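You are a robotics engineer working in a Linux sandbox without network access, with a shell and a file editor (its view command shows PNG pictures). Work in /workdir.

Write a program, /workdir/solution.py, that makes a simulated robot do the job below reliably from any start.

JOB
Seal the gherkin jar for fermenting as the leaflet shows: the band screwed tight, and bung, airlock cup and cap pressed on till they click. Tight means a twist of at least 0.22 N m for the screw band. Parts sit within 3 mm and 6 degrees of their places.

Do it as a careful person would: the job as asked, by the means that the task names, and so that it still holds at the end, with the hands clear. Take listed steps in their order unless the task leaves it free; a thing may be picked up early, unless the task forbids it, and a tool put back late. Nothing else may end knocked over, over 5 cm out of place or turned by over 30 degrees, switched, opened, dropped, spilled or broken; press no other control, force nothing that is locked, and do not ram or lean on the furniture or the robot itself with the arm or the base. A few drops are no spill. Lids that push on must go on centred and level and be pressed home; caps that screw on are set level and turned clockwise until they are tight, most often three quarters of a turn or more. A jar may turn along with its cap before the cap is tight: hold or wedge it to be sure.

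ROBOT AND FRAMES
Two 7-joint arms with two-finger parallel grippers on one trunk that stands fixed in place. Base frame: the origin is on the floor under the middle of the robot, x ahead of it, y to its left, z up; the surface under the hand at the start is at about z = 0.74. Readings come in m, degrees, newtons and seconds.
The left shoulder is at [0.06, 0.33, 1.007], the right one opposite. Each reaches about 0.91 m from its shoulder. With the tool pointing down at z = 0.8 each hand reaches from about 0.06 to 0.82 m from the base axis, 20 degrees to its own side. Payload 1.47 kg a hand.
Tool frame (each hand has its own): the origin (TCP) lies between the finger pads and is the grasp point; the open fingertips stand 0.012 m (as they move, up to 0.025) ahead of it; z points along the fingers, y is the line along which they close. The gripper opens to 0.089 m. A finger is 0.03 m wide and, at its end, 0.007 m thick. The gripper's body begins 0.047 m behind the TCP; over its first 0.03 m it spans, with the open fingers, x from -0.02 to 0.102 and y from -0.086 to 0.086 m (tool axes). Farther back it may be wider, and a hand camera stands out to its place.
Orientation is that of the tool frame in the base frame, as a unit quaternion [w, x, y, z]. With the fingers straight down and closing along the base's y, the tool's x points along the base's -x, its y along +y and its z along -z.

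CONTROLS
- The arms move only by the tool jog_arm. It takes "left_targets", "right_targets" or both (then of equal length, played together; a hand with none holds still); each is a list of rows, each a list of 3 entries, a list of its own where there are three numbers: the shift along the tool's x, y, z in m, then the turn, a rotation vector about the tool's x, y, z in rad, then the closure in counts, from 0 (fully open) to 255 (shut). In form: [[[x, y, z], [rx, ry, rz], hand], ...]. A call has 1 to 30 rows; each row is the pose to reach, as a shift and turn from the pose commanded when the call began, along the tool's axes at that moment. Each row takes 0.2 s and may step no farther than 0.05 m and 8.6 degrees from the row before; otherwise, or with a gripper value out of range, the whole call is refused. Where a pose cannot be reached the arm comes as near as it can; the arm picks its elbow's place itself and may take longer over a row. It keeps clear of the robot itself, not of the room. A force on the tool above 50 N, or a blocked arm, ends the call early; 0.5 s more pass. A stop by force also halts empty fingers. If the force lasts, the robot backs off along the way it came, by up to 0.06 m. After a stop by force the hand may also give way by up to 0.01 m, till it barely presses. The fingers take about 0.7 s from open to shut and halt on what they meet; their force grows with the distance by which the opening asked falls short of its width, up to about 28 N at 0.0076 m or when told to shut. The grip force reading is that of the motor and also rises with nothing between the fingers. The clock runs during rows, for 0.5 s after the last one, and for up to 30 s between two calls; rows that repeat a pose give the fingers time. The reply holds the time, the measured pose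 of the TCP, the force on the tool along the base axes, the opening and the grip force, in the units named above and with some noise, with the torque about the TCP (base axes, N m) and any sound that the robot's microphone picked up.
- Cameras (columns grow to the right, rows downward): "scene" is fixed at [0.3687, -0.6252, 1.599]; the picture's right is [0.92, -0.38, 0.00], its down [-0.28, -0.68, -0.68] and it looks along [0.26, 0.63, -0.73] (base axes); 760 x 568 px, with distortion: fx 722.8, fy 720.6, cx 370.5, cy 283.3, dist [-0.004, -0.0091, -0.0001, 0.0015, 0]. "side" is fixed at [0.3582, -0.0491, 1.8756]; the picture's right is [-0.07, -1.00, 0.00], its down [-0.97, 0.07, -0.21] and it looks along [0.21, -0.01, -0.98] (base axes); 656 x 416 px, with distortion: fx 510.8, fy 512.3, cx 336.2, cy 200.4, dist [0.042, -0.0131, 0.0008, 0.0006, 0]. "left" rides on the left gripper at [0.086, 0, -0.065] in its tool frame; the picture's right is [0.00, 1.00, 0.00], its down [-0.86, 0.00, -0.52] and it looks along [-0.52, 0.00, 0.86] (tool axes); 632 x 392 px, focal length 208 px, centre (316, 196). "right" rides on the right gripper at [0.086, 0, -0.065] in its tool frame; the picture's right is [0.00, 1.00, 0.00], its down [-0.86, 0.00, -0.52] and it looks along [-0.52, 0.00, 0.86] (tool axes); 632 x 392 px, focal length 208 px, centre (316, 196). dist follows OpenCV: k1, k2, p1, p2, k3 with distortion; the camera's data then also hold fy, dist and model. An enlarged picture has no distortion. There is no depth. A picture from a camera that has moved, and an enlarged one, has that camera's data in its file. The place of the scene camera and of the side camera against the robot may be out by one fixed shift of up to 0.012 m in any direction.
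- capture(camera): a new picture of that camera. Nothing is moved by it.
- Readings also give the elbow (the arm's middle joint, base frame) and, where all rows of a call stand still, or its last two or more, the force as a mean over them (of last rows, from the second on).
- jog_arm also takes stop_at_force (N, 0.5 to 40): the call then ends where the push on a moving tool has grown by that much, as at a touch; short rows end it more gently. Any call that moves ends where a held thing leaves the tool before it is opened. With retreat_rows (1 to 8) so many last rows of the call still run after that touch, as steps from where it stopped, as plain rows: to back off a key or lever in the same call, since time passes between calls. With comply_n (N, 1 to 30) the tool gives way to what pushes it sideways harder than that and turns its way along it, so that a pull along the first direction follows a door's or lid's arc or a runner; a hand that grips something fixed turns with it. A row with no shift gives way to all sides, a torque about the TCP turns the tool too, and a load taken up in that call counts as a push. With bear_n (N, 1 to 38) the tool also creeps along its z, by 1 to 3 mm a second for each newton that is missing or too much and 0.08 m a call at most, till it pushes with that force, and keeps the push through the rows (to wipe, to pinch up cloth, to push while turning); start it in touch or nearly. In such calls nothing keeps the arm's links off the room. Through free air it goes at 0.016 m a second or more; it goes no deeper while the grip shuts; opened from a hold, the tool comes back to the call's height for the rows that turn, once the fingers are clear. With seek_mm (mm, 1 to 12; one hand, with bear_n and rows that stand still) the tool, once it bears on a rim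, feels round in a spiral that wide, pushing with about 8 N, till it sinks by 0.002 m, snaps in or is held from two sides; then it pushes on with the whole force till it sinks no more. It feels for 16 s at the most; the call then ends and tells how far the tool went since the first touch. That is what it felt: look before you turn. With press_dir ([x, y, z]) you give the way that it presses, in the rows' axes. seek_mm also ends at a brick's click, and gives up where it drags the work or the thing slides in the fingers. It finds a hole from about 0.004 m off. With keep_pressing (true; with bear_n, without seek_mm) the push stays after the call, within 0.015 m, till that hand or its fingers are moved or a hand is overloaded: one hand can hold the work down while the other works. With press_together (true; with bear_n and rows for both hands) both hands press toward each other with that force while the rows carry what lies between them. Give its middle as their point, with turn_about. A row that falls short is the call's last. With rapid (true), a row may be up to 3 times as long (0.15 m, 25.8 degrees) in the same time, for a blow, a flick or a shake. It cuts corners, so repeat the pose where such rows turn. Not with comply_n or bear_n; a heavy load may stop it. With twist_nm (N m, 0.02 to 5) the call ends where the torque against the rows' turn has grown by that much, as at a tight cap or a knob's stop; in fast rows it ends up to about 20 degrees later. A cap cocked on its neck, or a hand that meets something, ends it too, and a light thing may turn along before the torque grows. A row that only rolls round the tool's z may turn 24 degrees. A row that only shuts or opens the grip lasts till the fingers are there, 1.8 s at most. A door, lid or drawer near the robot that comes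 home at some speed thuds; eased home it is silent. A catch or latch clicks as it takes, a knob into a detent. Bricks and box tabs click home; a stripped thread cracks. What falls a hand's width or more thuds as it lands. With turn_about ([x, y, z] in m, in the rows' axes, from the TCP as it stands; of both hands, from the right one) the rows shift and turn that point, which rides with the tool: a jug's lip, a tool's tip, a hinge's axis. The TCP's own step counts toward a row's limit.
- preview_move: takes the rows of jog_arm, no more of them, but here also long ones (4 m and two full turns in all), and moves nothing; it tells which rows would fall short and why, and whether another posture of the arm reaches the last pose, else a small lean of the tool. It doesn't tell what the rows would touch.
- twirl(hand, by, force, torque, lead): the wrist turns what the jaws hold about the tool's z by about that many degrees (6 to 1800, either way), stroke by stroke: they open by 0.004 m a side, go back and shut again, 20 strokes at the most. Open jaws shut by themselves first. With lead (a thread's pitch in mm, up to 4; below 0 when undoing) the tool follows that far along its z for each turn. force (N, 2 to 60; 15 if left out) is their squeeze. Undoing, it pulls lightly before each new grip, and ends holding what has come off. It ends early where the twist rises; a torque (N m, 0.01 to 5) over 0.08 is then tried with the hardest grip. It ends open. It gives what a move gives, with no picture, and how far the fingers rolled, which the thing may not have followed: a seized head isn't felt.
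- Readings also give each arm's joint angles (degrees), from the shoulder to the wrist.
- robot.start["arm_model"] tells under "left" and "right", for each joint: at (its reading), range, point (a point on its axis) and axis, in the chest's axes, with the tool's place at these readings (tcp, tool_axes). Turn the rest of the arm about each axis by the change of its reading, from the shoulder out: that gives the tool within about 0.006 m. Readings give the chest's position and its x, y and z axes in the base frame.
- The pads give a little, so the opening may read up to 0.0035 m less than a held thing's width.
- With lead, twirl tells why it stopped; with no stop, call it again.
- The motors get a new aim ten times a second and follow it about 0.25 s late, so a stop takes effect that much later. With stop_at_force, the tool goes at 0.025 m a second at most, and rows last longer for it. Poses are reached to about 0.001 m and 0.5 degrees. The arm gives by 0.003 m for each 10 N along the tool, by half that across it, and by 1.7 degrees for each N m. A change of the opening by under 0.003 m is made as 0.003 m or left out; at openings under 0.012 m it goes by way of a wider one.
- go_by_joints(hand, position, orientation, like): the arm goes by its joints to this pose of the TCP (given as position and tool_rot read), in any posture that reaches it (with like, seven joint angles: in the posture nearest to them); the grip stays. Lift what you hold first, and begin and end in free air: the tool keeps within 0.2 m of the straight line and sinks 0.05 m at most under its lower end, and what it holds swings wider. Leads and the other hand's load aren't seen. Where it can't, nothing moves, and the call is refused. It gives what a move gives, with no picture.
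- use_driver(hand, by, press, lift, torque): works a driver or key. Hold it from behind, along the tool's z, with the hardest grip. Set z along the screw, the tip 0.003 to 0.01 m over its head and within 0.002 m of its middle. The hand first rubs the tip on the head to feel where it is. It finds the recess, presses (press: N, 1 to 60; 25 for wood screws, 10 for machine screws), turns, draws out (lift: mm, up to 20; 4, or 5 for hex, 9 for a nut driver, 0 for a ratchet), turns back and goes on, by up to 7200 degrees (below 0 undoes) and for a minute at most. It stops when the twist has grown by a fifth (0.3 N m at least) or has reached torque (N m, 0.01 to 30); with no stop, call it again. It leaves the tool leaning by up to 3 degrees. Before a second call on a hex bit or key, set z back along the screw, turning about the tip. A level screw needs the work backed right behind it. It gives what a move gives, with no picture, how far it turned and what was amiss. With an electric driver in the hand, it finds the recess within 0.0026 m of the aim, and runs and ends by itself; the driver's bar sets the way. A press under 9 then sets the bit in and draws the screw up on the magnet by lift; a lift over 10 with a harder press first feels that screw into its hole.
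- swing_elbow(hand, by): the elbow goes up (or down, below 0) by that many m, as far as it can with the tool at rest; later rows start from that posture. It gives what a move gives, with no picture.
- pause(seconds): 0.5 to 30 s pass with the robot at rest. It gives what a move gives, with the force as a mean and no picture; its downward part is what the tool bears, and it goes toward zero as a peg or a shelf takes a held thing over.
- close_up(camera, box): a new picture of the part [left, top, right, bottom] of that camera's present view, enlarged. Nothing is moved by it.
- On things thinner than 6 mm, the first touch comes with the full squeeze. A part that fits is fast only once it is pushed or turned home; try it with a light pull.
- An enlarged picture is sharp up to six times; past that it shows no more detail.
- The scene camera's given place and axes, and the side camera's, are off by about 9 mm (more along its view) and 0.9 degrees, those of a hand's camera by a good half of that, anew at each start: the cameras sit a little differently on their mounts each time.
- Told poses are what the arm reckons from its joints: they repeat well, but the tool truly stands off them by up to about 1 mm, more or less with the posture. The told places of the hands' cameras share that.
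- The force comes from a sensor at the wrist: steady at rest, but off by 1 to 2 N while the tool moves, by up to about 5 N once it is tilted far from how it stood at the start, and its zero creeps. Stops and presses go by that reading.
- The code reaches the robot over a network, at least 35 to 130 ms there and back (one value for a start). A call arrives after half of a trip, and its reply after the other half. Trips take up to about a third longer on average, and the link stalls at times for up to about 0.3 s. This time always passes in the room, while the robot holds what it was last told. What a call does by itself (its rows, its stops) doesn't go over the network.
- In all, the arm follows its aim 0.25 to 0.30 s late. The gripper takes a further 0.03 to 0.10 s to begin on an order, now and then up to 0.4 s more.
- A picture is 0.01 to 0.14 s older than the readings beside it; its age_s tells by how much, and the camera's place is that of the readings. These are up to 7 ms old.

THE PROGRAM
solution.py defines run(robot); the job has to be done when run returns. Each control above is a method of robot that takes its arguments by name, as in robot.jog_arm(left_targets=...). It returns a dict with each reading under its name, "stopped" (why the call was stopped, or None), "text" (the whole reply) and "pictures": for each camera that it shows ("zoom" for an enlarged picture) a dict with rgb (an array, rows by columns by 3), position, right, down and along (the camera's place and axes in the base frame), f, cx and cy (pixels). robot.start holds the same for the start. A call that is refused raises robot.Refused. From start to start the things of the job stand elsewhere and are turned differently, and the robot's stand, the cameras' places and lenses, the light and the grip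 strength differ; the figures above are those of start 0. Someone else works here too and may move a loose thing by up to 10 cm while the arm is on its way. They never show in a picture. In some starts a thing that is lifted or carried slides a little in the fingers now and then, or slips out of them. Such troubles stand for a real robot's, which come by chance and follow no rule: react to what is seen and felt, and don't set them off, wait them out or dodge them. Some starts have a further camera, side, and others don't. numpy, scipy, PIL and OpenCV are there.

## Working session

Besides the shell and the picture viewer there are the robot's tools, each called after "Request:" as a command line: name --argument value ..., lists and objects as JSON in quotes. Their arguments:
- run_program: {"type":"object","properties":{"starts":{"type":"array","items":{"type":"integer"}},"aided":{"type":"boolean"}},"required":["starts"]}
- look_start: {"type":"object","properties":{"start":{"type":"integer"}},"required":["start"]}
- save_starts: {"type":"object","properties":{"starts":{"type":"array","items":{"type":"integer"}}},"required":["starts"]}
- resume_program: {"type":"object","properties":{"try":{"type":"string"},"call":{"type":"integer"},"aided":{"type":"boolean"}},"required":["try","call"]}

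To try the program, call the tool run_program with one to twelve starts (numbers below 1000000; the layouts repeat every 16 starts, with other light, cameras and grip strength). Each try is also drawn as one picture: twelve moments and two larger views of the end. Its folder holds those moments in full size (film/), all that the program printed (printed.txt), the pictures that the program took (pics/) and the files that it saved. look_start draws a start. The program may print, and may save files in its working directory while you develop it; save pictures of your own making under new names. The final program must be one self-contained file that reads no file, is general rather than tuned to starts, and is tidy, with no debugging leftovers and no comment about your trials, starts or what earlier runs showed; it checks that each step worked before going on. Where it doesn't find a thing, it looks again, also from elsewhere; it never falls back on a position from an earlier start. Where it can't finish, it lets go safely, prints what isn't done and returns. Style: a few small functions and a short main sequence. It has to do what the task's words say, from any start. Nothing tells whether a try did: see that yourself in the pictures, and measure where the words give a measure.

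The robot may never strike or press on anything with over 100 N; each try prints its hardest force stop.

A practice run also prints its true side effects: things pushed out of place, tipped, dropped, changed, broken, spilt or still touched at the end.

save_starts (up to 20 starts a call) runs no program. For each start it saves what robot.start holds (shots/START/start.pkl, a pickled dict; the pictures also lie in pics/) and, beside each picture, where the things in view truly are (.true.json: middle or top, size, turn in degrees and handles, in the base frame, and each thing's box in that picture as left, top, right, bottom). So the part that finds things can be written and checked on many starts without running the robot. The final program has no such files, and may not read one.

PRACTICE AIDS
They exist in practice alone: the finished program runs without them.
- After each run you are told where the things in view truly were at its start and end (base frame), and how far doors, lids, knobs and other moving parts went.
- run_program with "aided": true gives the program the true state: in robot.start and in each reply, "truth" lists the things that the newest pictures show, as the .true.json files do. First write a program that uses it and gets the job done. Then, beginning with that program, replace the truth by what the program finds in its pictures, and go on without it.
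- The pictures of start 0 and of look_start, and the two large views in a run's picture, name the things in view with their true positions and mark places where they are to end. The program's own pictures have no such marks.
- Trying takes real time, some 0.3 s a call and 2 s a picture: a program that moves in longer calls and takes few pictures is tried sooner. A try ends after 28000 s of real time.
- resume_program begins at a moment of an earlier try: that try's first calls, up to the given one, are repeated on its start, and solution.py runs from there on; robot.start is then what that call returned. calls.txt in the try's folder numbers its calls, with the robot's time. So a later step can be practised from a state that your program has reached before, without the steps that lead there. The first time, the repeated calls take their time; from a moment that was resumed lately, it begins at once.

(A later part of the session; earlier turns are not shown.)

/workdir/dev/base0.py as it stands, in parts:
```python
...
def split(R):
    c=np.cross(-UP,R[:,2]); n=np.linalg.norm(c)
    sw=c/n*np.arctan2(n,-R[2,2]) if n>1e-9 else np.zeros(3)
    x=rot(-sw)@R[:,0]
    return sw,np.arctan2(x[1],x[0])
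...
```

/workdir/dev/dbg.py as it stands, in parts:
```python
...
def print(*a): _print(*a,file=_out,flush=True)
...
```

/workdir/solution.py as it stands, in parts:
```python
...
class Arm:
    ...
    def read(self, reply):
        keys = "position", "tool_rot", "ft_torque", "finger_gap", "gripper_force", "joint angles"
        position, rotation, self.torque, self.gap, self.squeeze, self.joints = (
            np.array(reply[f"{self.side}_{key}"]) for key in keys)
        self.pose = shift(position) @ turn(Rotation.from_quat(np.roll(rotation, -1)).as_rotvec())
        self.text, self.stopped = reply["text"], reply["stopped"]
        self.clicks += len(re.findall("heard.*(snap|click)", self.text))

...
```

Request:
run_program --starts '[1008,1010,1011,1012,1015,1016,1017,1018,1019,1020,1021,1023]'

```text
start 1008: the program ran to its end; ended at 971 s after 671 calls; force stops 0; side effects: none; picture: runs/053_start1008/film.png
truly, at the start (base frame, m): gherkin jar middle [0.656, 0.032, 0.829], turned 86.0 degrees; pickle weight middle [0.6, 0.207, 0.765], turned -15.0 degrees; rubber jar seal middle [0.527, 0.163, 0.759], turned -168.0 degrees; holed jar lid middle [0.712, 0.223, 0.764], turned 60.0 degrees; airlock bell middle [0.718, -0.155, 0.777], turned 64.0 degrees; screw band middle [0.69, 0.408, 0.763], turned -91.0 degrees; rubber bung middle [0.556, -0.062, 0.764], turned 5.0 degrees; airlock cup middle [0.745, 0.097, 0.771], turned 161.0 degrees; airlock cap middle [0.507, 0.087, 0.756], turned -168.0 degrees
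truly, at the end (base frame, m): gherkin jar middle [0.592, 0.054, 0.829], turned 85.0 degrees; pickle weight middle [0.592, 0.055, 0.889], turned -36.0 degrees; rubber jar seal middle [0.592, 0.054, 0.902], turned -178.0 degrees; holed jar lid middle [0.593, 0.054, 0.911], turned 40.0 degrees; airlock bell middle [0.593, 0.054, 0.969], turned 91.0 degrees; screw band middle [0.592, 0.054, 0.903], turned 45.0 degrees; rubber bung middle [0.593, 0.054, 0.921], turned 84.0 degrees; airlock cup middle [0.593, 0.054, 0.956], turned -160.0 degrees; airlock cap middle [0.593, 0.054, 0.993], turned 151.0 degrees
The jar is sealed.

start 1010: the program ran to its end; ended at 945 s after 666 calls; force stops 0; side effects: none; picture: runs/053_start1010/film.png
truly, at the start (base frame, m): gherkin jar middle [0.69, 0.149, 0.829], turned 118.0 degrees; pickle weight middle [0.493, 0.069, 0.765], turned 33.0 degrees; rubber jar seal middle [0.477, 0.338, 0.754], turned -91.0 degrees; holed jar lid middle [0.601, 0.275, 0.764], turned 28.0 degrees; airlock bell middle [0.693, -0.209, 0.777], turned 53.0 degrees; screw band middle [0.708, 0.311, 0.763], turned 158.0 degrees; rubber bung middle [0.541, -0.181, 0.764], turned 153.0 degrees; airlock cup middle [0.697, -0.095, 0.771], turned 36.0 degrees; airlock cap middle [0.469, -0.072, 0.758], turned -168.0 degrees
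truly, at the end (base frame, m): gherkin jar middle [0.593, 0.04, 0.829], turned 109.0 degrees; pickle weight middle [0.594, 0.04, 0.889], turned 172.0 degrees; rubber jar seal middle [0.593, 0.04, 0.902], turned 7.0 degrees; holed jar lid middle [0.594, 0.04, 0.911], turned 9.0 degrees; airlock bell middle [0.594, 0.04, 0.969], turned 77.0 degrees; screw band middle [0.593, 0.04, 0.903], turned -59.0 degrees; rubber bung middle [0.594, 0.04, 0.921], turned 172.0 degrees; airlock cup middle [0.594, 0.04, 0.956], turned -179.0 degrees; airlock cap middle [0.594, 0.04, 0.993], turned 162.0 degrees
The jar is sealed.

start 1011: the program ran to its end; ended at 1047 s after 742 calls; force stops 0; side effects: none; picture: runs/053_start1011/film.png
truly, at the start (base frame, m): gherkin jar middle [0.766, 0.051, 0.824], turned -5.0 degrees; pickle weight middle [0.447, 0.006, 0.751], turned 169.0 degrees; rubber jar seal middle [0.446, 0.219, 0.745], turned 177.0 degrees; holed jar lid middle [0.591, 0.056, 0.764], turned 130.0 degrees; airlock bell middle [0.617, -0.329, 0.763], turned -37.0 degrees; screw band middle [0.676, 0.271, 0.763], turned -128.0 degrees; rubber bung middle [0.509, -0.005, 0.764], turned 161.0 degrees; airlock cup middle [0.622, -0.209, 0.771], turned 158.0 degrees; airlock cap middle [0.561, -0.217, 0.761], turned 163.0 degrees
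truly, at the end (base frame, m): gherkin jar middle [0.593, -0.066, 0.829], turned -21.0 degrees; pickle weight middle [0.593, -0.066, 0.889], turned 159.0 degrees; rubber jar seal middle [0.593, -0.066, 0.902], turned 146.0 degrees; holed jar lid middle [0.594, -0.065, 0.911], turned 101.0 degrees; airlock bell middle [0.594, -0.064, 0.969], turned -10.0 degrees; screw band middle [0.593, -0.066, 0.903], turned 16.0 degrees; rubber bung middle [0.594, -0.065, 0.921], turned 79.0 degrees; airlock cup middle [0.594, -0.065, 0.956], turned 143.0 degrees; airlock cap middle [0.594, -0.065, 0.993], turned -165.0 degrees
weight: the jar isn't where it should be
The jar is sealed.

start 1012: the program ran to its end; ended at 1028 s after 740 calls; force stops 1, the hardest at 50 N; side effects: none; picture: runs/053_start1012/film.png
truly, at the start (base frame, m): gherkin jar middle [0.639, 0.049, 0.829], turned -91.0 degrees; pickle weight middle [0.453, -0.099, 0.751], turned -167.0 degrees; rubber jar seal middle [0.475, 0.235, 0.752], turned -116.0 degrees; holed jar lid middle [0.739, 0.199, 0.764], turned 28.0 degrees; airlock bell middle [0.728, -0.213, 0.777], turned -139.0 degrees; screw band middle [0.732, 0.303, 0.763], turned 38.0 degrees; rubber bung middle [0.492, 0.091, 0.764], turned 132.0 degrees; airlock cup middle [0.732, 0.026, 0.771], turned -42.0 degrees; airlock cap middle [0.57, -0.11, 0.761], turned -114.0 degrees
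truly, at the end (base frame, m): gherkin jar middle [0.563, 0.023, 0.829], turned -92.0 degrees; pickle weight middle [0.561, 0.023, 0.889], turned -149.0 degrees; rubber jar seal middle [0.564, 0.023, 0.902], turned -6.0 degrees; holed jar lid middle [0.564, 0.023, 0.911], turned -4.0 degrees; airlock bell middle [0.564, 0.024, 0.969], turned -154.0 degrees; screw band middle [0.563, 0.023, 0.903], turned -178.0 degrees; rubber bung middle [0.564, 0.023, 0.921], turned 1.0 degrees; airlock cup middle [0.564, 0.023, 0.956], turned -139.0 degrees; airlock cap middle [0.564, 0.023, 0.993], turned -32.0 degrees
lid: the lid isn't in the fingers
The jar is sealed.

start 1015: the program ran to its end; ended at 1218 s after 810 calls; force stops 0; side effects: none; picture: runs/053_start1015/film.png
truly, at the start (base frame, m): gherkin jar middle [0.645, 0.056, 0.829], turned -90.0 degrees; pickle weight middle [0.576, -0.161, 0.765], turned -5.0 degrees; rubber jar seal middle [0.572, 0.164, 0.759], turned 3.0 degrees; holed jar lid middle [0.764, -0.002, 0.764], turned -145.0 degrees; airlock bell middle [0.724, -0.241, 0.777], turned -61.0 degrees; screw band middle [0.692, 0.375, 0.757], turned -2.0 degrees; rubber bung middle [0.517, 0.038, 0.75], turned 169.0 degrees; airlock cup middle [0.764, -0.177, 0.771], turned -143.0 degrees; airlock cap middle [0.62, -0.252, 0.757], turned -14.0 degrees; pickling board middle [0.66, 0.056, 0.755], turned -90.0 degrees
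truly, at the end (base frame, m): gherkin jar middle [0.615, 0.071, 0.829], turned -89.0 degrees; pickle weight middle [0.615, 0.071, 0.889], turned 36.0 degrees; rubber jar seal middle [0.615, 0.071, 0.902], turned 4.0 degrees; holed jar lid middle [0.616, 0.071, 0.911], turned -145.0 degrees; airlock bell middle [0.616, 0.072, 0.969], turned -36.0 degrees; screw band middle [0.615, 0.071, 0.903], turned 81.0 degrees; rubber bung middle [0.616, 0.071, 0.921], turned 136.0 degrees; airlock cup middle [0.616, 0.071, 0.956], turned 90.0 degrees; airlock cap middle [0.615, 0.071, 0.993], turned -66.0 degrees
cup: the cup isn't where it should be
The jar is sealed.

start 1016: the program ran to its end; ended at 1168 s after 811 calls; force stops 0; side effects: none; picture: runs/053_start1016/film.png
truly, at the start (base frame, m): gherkin jar middle [0.759, 0.273, 0.829], turned -142.0 degrees; pickle weight middle [0.52, 0.396, 0.76], turned -126.0 degrees; rubber jar seal middle [0.522, 0.024, 0.755], turned -170.0 degrees; holed jar lid middle [0.773, 0.151, 0.764], turned -67.0 degrees; airlock bell middle [0.698, -0.169, 0.777], turned 22.0 degrees; screw band middle [0.709, 0.409, 0.76], turned 164.0 degrees; rubber bung middle [0.63, 0.0, 0.764], turned -122.0 degrees; airlock cup middle [0.774, 0.077, 0.771], turned 40.0 degrees; airlock cap middle [0.533, -0.145, 0.761], turned 124.0 degrees
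truly, at the end (base frame, m): gherkin jar middle [0.59, 0.131, 0.829], turned -155.0 degrees; pickle weight middle [0.59, 0.13, 0.889], turned -168.0 degrees; rubber jar seal middle [0.59, 0.13, 0.902], turned -27.0 degrees; holed jar lid middle [0.59, 0.13, 0.911], turned -78.0 degrees; airlock bell middle [0.59, 0.132, 0.969], turned -67.0 degrees; screw band middle [0.59, 0.131, 0.903], turned -102.0 degrees; rubber bung middle [0.59, 0.13, 0.921], turned -172.0 degrees; airlock cup middle [0.59, 0.13, 0.956], turned -140.0 degrees; airlock cap middle [0.59, 0.13, 0.993], turned 145.0 degrees
weight: the left arm was stopped in row 10 (left hand): the held thing left the tool; the commanded pose is now the measured one
bell: the right arm was stopped in row 7 (right hand): the held thing left the tool; the commanded pose is now the measured one
The jar is sealed.

start 1017: the program ran to its end; ended at 1368 s after 893 calls; force stops 1, the hardest at 50 N; side effects: none; picture: runs/053_start1017/film.png
truly, at the start (base frame, m): gherkin jar middle [0.682, -0.017, 0.829], turned 167.0 degrees; pickle weight middle [0.513, 0.271, 0.759], turned -65.0 degrees; rubber jar seal middle [0.492, 0.171, 0.745], turned -108.0 degrees; holed jar lid middle [0.801, -0.032, 0.757], turned -117.0 degrees; airlock bell middle [0.736, -0.304, 0.777], turned -107.0 degrees; screw band middle [0.794, 0.212, 0.76], turned 16.0 degrees; rubber bung middle [0.534, -0.372, 0.75], turned -29.0 degrees; airlock cup middle [0.669, 0.154, 0.771], turned -38.0 degrees; airlock cap middle [0.499, -0.254, 0.747], turned -28.0 degrees; pickling board middle [0.657, -0.027, 0.755], turned -90.0 degrees
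truly, at the end (base frame, m): gherkin jar middle [0.611, -0.011, 0.829], turned 166.0 degrees; pickle weight middle [0.612, -0.011, 0.889], turned -136.0 degrees; rubber jar seal middle [0.611, -0.011, 0.902], turned 10.0 degrees; holed jar lid middle [0.611, -0.011, 0.911], turned -87.0 degrees; airlock bell middle [0.611, -0.011, 0.969], turned -73.0 degrees; screw band middle [0.611, -0.011, 0.903], turned 158.0 degrees; rubber bung middle [0.611, -0.011, 0.921], turned -10.0 degrees; airlock cup middle [0.61, -0.011, 0.956], turned -177.0 degrees; airlock cap middle [0.61, -0.011, 0.993], turned -10.0 degrees
weight: the left arm was stopped in row 10 (left hand): the held thing left the tool; the commanded pose is now the measured one
seal: the right arm was stopped in row 13 (right hand): the held thing left the tool; the commanded pose is now the measured one
The jar is sealed.

start 1018: the program ran to its end; ended at 1158 s after 738 calls; force stops 0; side effects: none; picture: runs/053_start1018/film.png
truly, at the start (base frame, m): gherkin jar middle [0.689, -0.211, 0.829], turned -178.0 degrees; pickle weight middle [0.668, 0.129, 0.765], turned -122.0 degrees; rubber jar seal middle [0.564, 0.038, 0.754], turned -20.0 degrees; holed jar lid middle [0.754, 0.171, 0.764], turned 125.0 degrees; airlock bell middle [0.78, -0.317, 0.777], turned 47.0 degrees; screw band middle [0.791, 0.277, 0.759], turned -57.0 degrees; rubber bung middle [0.598, -0.116, 0.764], turned 178.0 degrees; airlock cup middle [0.859, 0.081, 0.759], turned 101.0 degrees; airlock cap middle [0.594, -0.25, 0.761], turned 151.0 degrees
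truly, at the end (base frame, m): gherkin jar middle [0.635, -0.046, 0.829], turned -159.0 degrees; pickle weight middle [0.637, -0.045, 0.889], turned -143.0 degrees; rubber jar seal middle [0.635, -0.046, 0.902], turned 30.0 degrees; holed jar lid middle [0.636, -0.046, 0.911], turned 104.0 degrees; airlock bell middle [0.636, -0.046, 0.969], turned 73.0 degrees; screw band middle [0.635, -0.046, 0.903], turned 68.0 degrees; rubber bung middle [0.636, -0.046, 0.921], turned 16.0 degrees; airlock cup middle [0.636, -0.046, 0.956], turned 35.0 degrees; airlock cap middle [0.636, -0.046, 0.993], turned 171.0 degrees
The jar is sealed.

start 1019: the program ran to its end; ended at 1037 s after 702 calls; force stops 0; side effects: none; picture: runs/053_start1019/film.png
truly, at the start (base frame, m): gherkin jar middle [0.643, 0.025, 0.829], turned -92.0 degrees; pickle weight middle [0.557, -0.132, 0.765], turned -177.0 degrees; rubber jar seal middle [0.585, 0.28, 0.759], turned 73.0 degrees; holed jar lid middle [0.701, 0.12, 0.764], turned 168.0 degrees; airlock bell middle [0.756, -0.319, 0.751], turned 176.0 degrees; screw band middle [0.761, 0.327, 0.762], turned -162.0 degrees; rubber bung middle [0.554, -0.003, 0.764], turned -123.0 degrees; airlock cup middle [0.74, 0.024, 0.771], turned 152.0 degrees; airlock cap middle [0.613, -0.21, 0.761], turned 178.0 degrees
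truly, at the end (base frame, m): gherkin jar middle [0.591, 0.106, 0.829], turned -83.0 degrees; pickle weight middle [0.592, 0.106, 0.889], turned -158.0 degrees; rubber jar seal middle [0.591, 0.106, 0.902], turned 51.0 degrees; holed jar lid middle [0.591, 0.106, 0.911], turned 177.0 degrees; airlock bell middle [0.592, 0.104, 0.969], turned -102.0 degrees; screw band middle [0.591, 0.106, 0.903], turned -63.0 degrees; rubber bung middle [0.591, 0.106, 0.921], turned -65.0 degrees; airlock cup middle [0.591, 0.106, 0.956], turned 172.0 degrees; airlock cap middle [0.591, 0.106, 0.993], turned -151.0 degrees
The jar is sealed.

start 1020: the program ran to its end; ended at 1280 s after 858 calls; force stops 0; side effects: none; picture: runs/053_start1020/film.png
truly, at the start (base frame, m): gherkin jar middle [0.693, -0.132, 0.829], turned -173.0 degrees; pickle weight middle [0.532, -0.258, 0.751], turned -40.0 degrees; rubber jar seal middle [0.579, -0.151, 0.759], turned 76.0 degrees; holed jar lid middle [0.691, 0.111, 0.764], turned -129.0 degrees; airlock bell middle [0.772, -0.446, 0.751], turned -2.0 degrees; screw band middle [0.807, 0.149, 0.763], turned 58.0 degrees; rubber bung middle [0.548, 0.0, 0.75], turned -91.0 degrees; airlock cup middle [0.738, -0.282, 0.771], turned 86.0 degrees; airlock cap middle [0.638, -0.308, 0.761], turned 86.0 degrees
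truly, at the end (base frame, m): gherkin jar middle [0.645, -0.069, 0.829], turned -173.0 degrees; pickle weight middle [0.645, -0.069, 0.889], turned -48.0 degrees; rubber jar seal middle [0.645, -0.069, 0.902], turned 72.0 degrees; holed jar lid middle [0.645, -0.069, 0.911], turned -139.0 degrees; airlock bell middle [0.645, -0.07, 0.969], turned 106.0 degrees; screw band middle [0.645, -0.069, 0.903], turned -148.0 degrees; rubber bung middle [0.645, -0.069, 0.921], turned -180.0 degrees; airlock cup middle [0.645, -0.069, 0.956], turned 169.0 degrees; airlock cap middle [0.645, -0.069, 0.993], turned 136.0 degrees
weight: the weight isn't in the fingers
bell: the bell lies otherwise than it seemed
The jar is sealed.

start 1021: the program ran to its end; ended at 1008 s after 684 calls; force stops 0; side effects: none; picture: runs/053_start1021/film.png
truly, at the start (base frame, m): gherkin jar middle [0.625, 0.053, 0.829], turned 93.0 degrees; pickle weight middle [0.441, 0.197, 0.751], turned -146.0 degrees; rubber jar seal middle [0.524, 0.051, 0.759], turned -147.0 degrees; holed jar lid middle [0.619, -0.061, 0.764], turned -149.0 degrees; airlock bell middle [0.686, -0.207, 0.777], turned -30.0 degrees; screw band middle [0.675, 0.305, 0.763], turned -68.0 degrees; rubber bung middle [0.448, -0.129, 0.75], turned 64.0 degrees; airlock cup middle [0.734, 0.016, 0.771], turned 153.0 degrees; airlock cap middle [0.546, -0.199, 0.761], turned -54.0 degrees; pickling board middle [0.61, 0.05, 0.755], turned -90.0 degrees
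truly, at the end (base frame, m): gherkin jar middle [0.599, 0.119, 0.829], turned 102.0 degrees; pickle weight middle [0.599, 0.119, 0.889], turned -157.0 degrees; rubber jar seal middle [0.599, 0.119, 0.902], turned 172.0 degrees; holed jar lid middle [0.599, 0.119, 0.911], turned -129.0 degrees; airlock bell middle [0.599, 0.12, 0.969], turned -5.0 degrees; screw band middle [0.599, 0.119, 0.903], turned 78.0 degrees; rubber bung middle [0.599, 0.119, 0.921], turned 85.0 degrees; airlock cup middle [0.599, 0.119, 0.956], turned -91.0 degrees; airlock cap middle [0.599, 0.119, 0.993], turned -26.0 degrees
The jar is sealed.

start 1023: the program ran to its end; ended at 992 s after 684 calls; force stops 0; side effects: none; picture: runs/053_start1023/film.png
truly, at the start (base frame, m): gherkin jar middle [0.704, 0.048, 0.829], turned 161.0 degrees; pickle weight middle [0.507, 0.257, 0.765], turned -73.0 degrees; rubber jar seal middle [0.537, 0.001, 0.759], turned -162.0 degrees; holed jar lid middle [0.7, 0.204, 0.764], turned 140.0 degrees; airlock bell middle [0.598, -0.238, 0.777], turned 27.0 degrees; screw band middle [0.679, 0.304, 0.763], turned -111.0 degrees; rubber bung middle [0.443, 0.018, 0.75], turned -39.0 degrees; airlock cup middle [0.586, -0.17, 0.771], turned -142.0 degrees; airlock cap middle [0.452, -0.049, 0.747], turned 31.0 degrees; pickling board middle [0.613, 0.021, 0.755], turned -90.0 degrees
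truly, at the end (base frame, m): gherkin jar middle [0.542, 0.11, 0.829], turned 161.0 degrees; pickle weight middle [0.543, 0.11, 0.889], turned -83.0 degrees; rubber jar seal middle [0.542, 0.11, 0.902], turned 126.0 degrees; holed jar lid middle [0.543, 0.11, 0.911], turned 129.0 degrees; airlock bell middle [0.543, 0.11, 0.969], turned 53.0 degrees; screw band middle [0.542, 0.11, 0.903], turned 52.0 degrees; rubber bung middle [0.543, 0.11, 0.921], turned 0.0 degrees; airlock cup middle [0.543, 0.11, 0.956], turned -169.0 degrees; airlock cap middle [0.543, 0.11, 0.993], turned 34.0 degrees
The jar is sealed.
```

```bash
cd /workdir; md5sum solution.py final_v1.py; ls runs/053_start1020; ls runs/053_start1020/pics | tail -22 | tr '\n' ' '; ls runs/053_start1020/film
```

```text
95be71487035cbfad041ed6e4fc079a4  solution.py
95be71487035cbfad041ed6e4fc079a4  final_v1.py
calls.txt
film
film.png
pics
printed.txt
solution.py
845_zoom.json 845_zoom.png 855_zoom.json 855_zoom.png 857_zoom.json 857_zoom.png 864_zoom.json 864_zoom.png 866_zoom.json 866_zoom.png 874_zoom.json 874_zoom.png 876_zoom.json 876_zoom.png 886_zoom.json 886_zoom.png 888_zoom.json 888_zoom.png 910_zoom.json 910_zoom.png 913_zoom.json 913_zoom.png 00_0s.png
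01_45s.png
02_84s.png
03_139s.png
04_201s.png
05_317s.png
06_441s.png
07_640s.png
08_752s.png
09_928s.png
10_1087s.png
11_1280s.png
```

```bash
cd /workdir; mkdir -p pics; python - <<'EOF'
import glob,cv2,numpy as np
tiles=[]
for r in sorted(glob.glob('runs/053_start*')):
    P=sorted(glob.glob(r+'/pics/*_zoom.png'),key=lambda p:int(p.split('/')[-1].split('_')[0]))
    # the last ten close-ups belong to the cap; the first two of them show the bell in the cup
    row=[cv2.resize(cv2.imread(p),(316,196)) for p in (P[-11],P[-1])]
    im=np.hstack(row);cv2.putText(im,r[-4:],(4,16),0,.6,(0,255,255),2);tiles.append(im)
cv2.imwrite('pics/ends.png',np.vstack([np.hstack(tiles[k:k+2]) for k in range(0,12,2)]))
EOF
```

```text
(no output)
```

View /workdir/pics/ends.png

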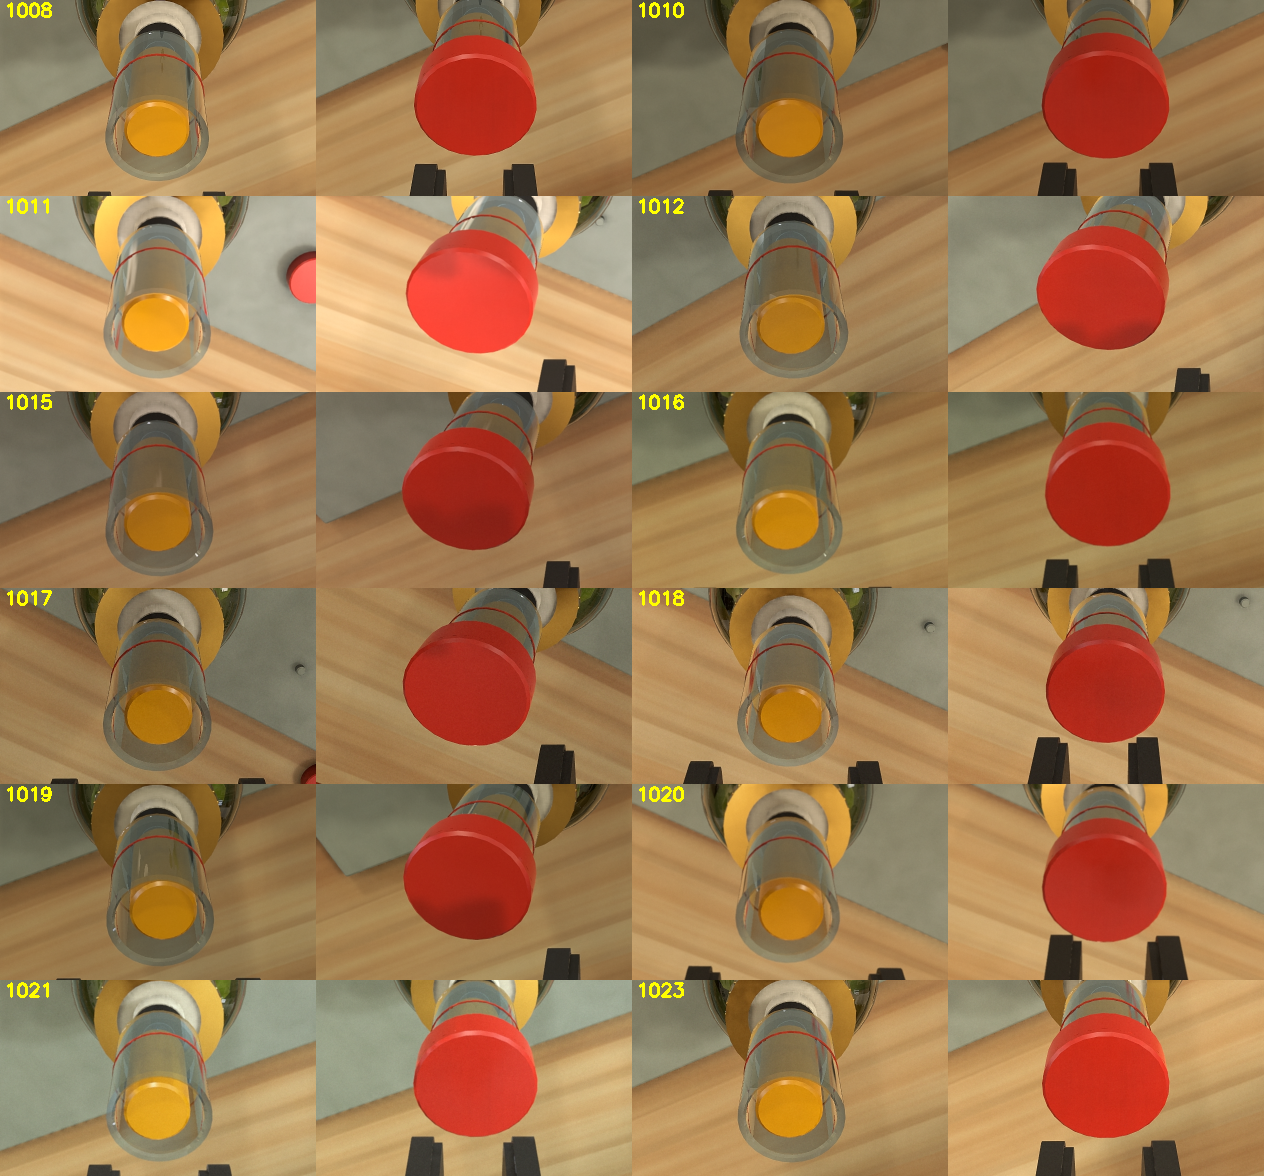

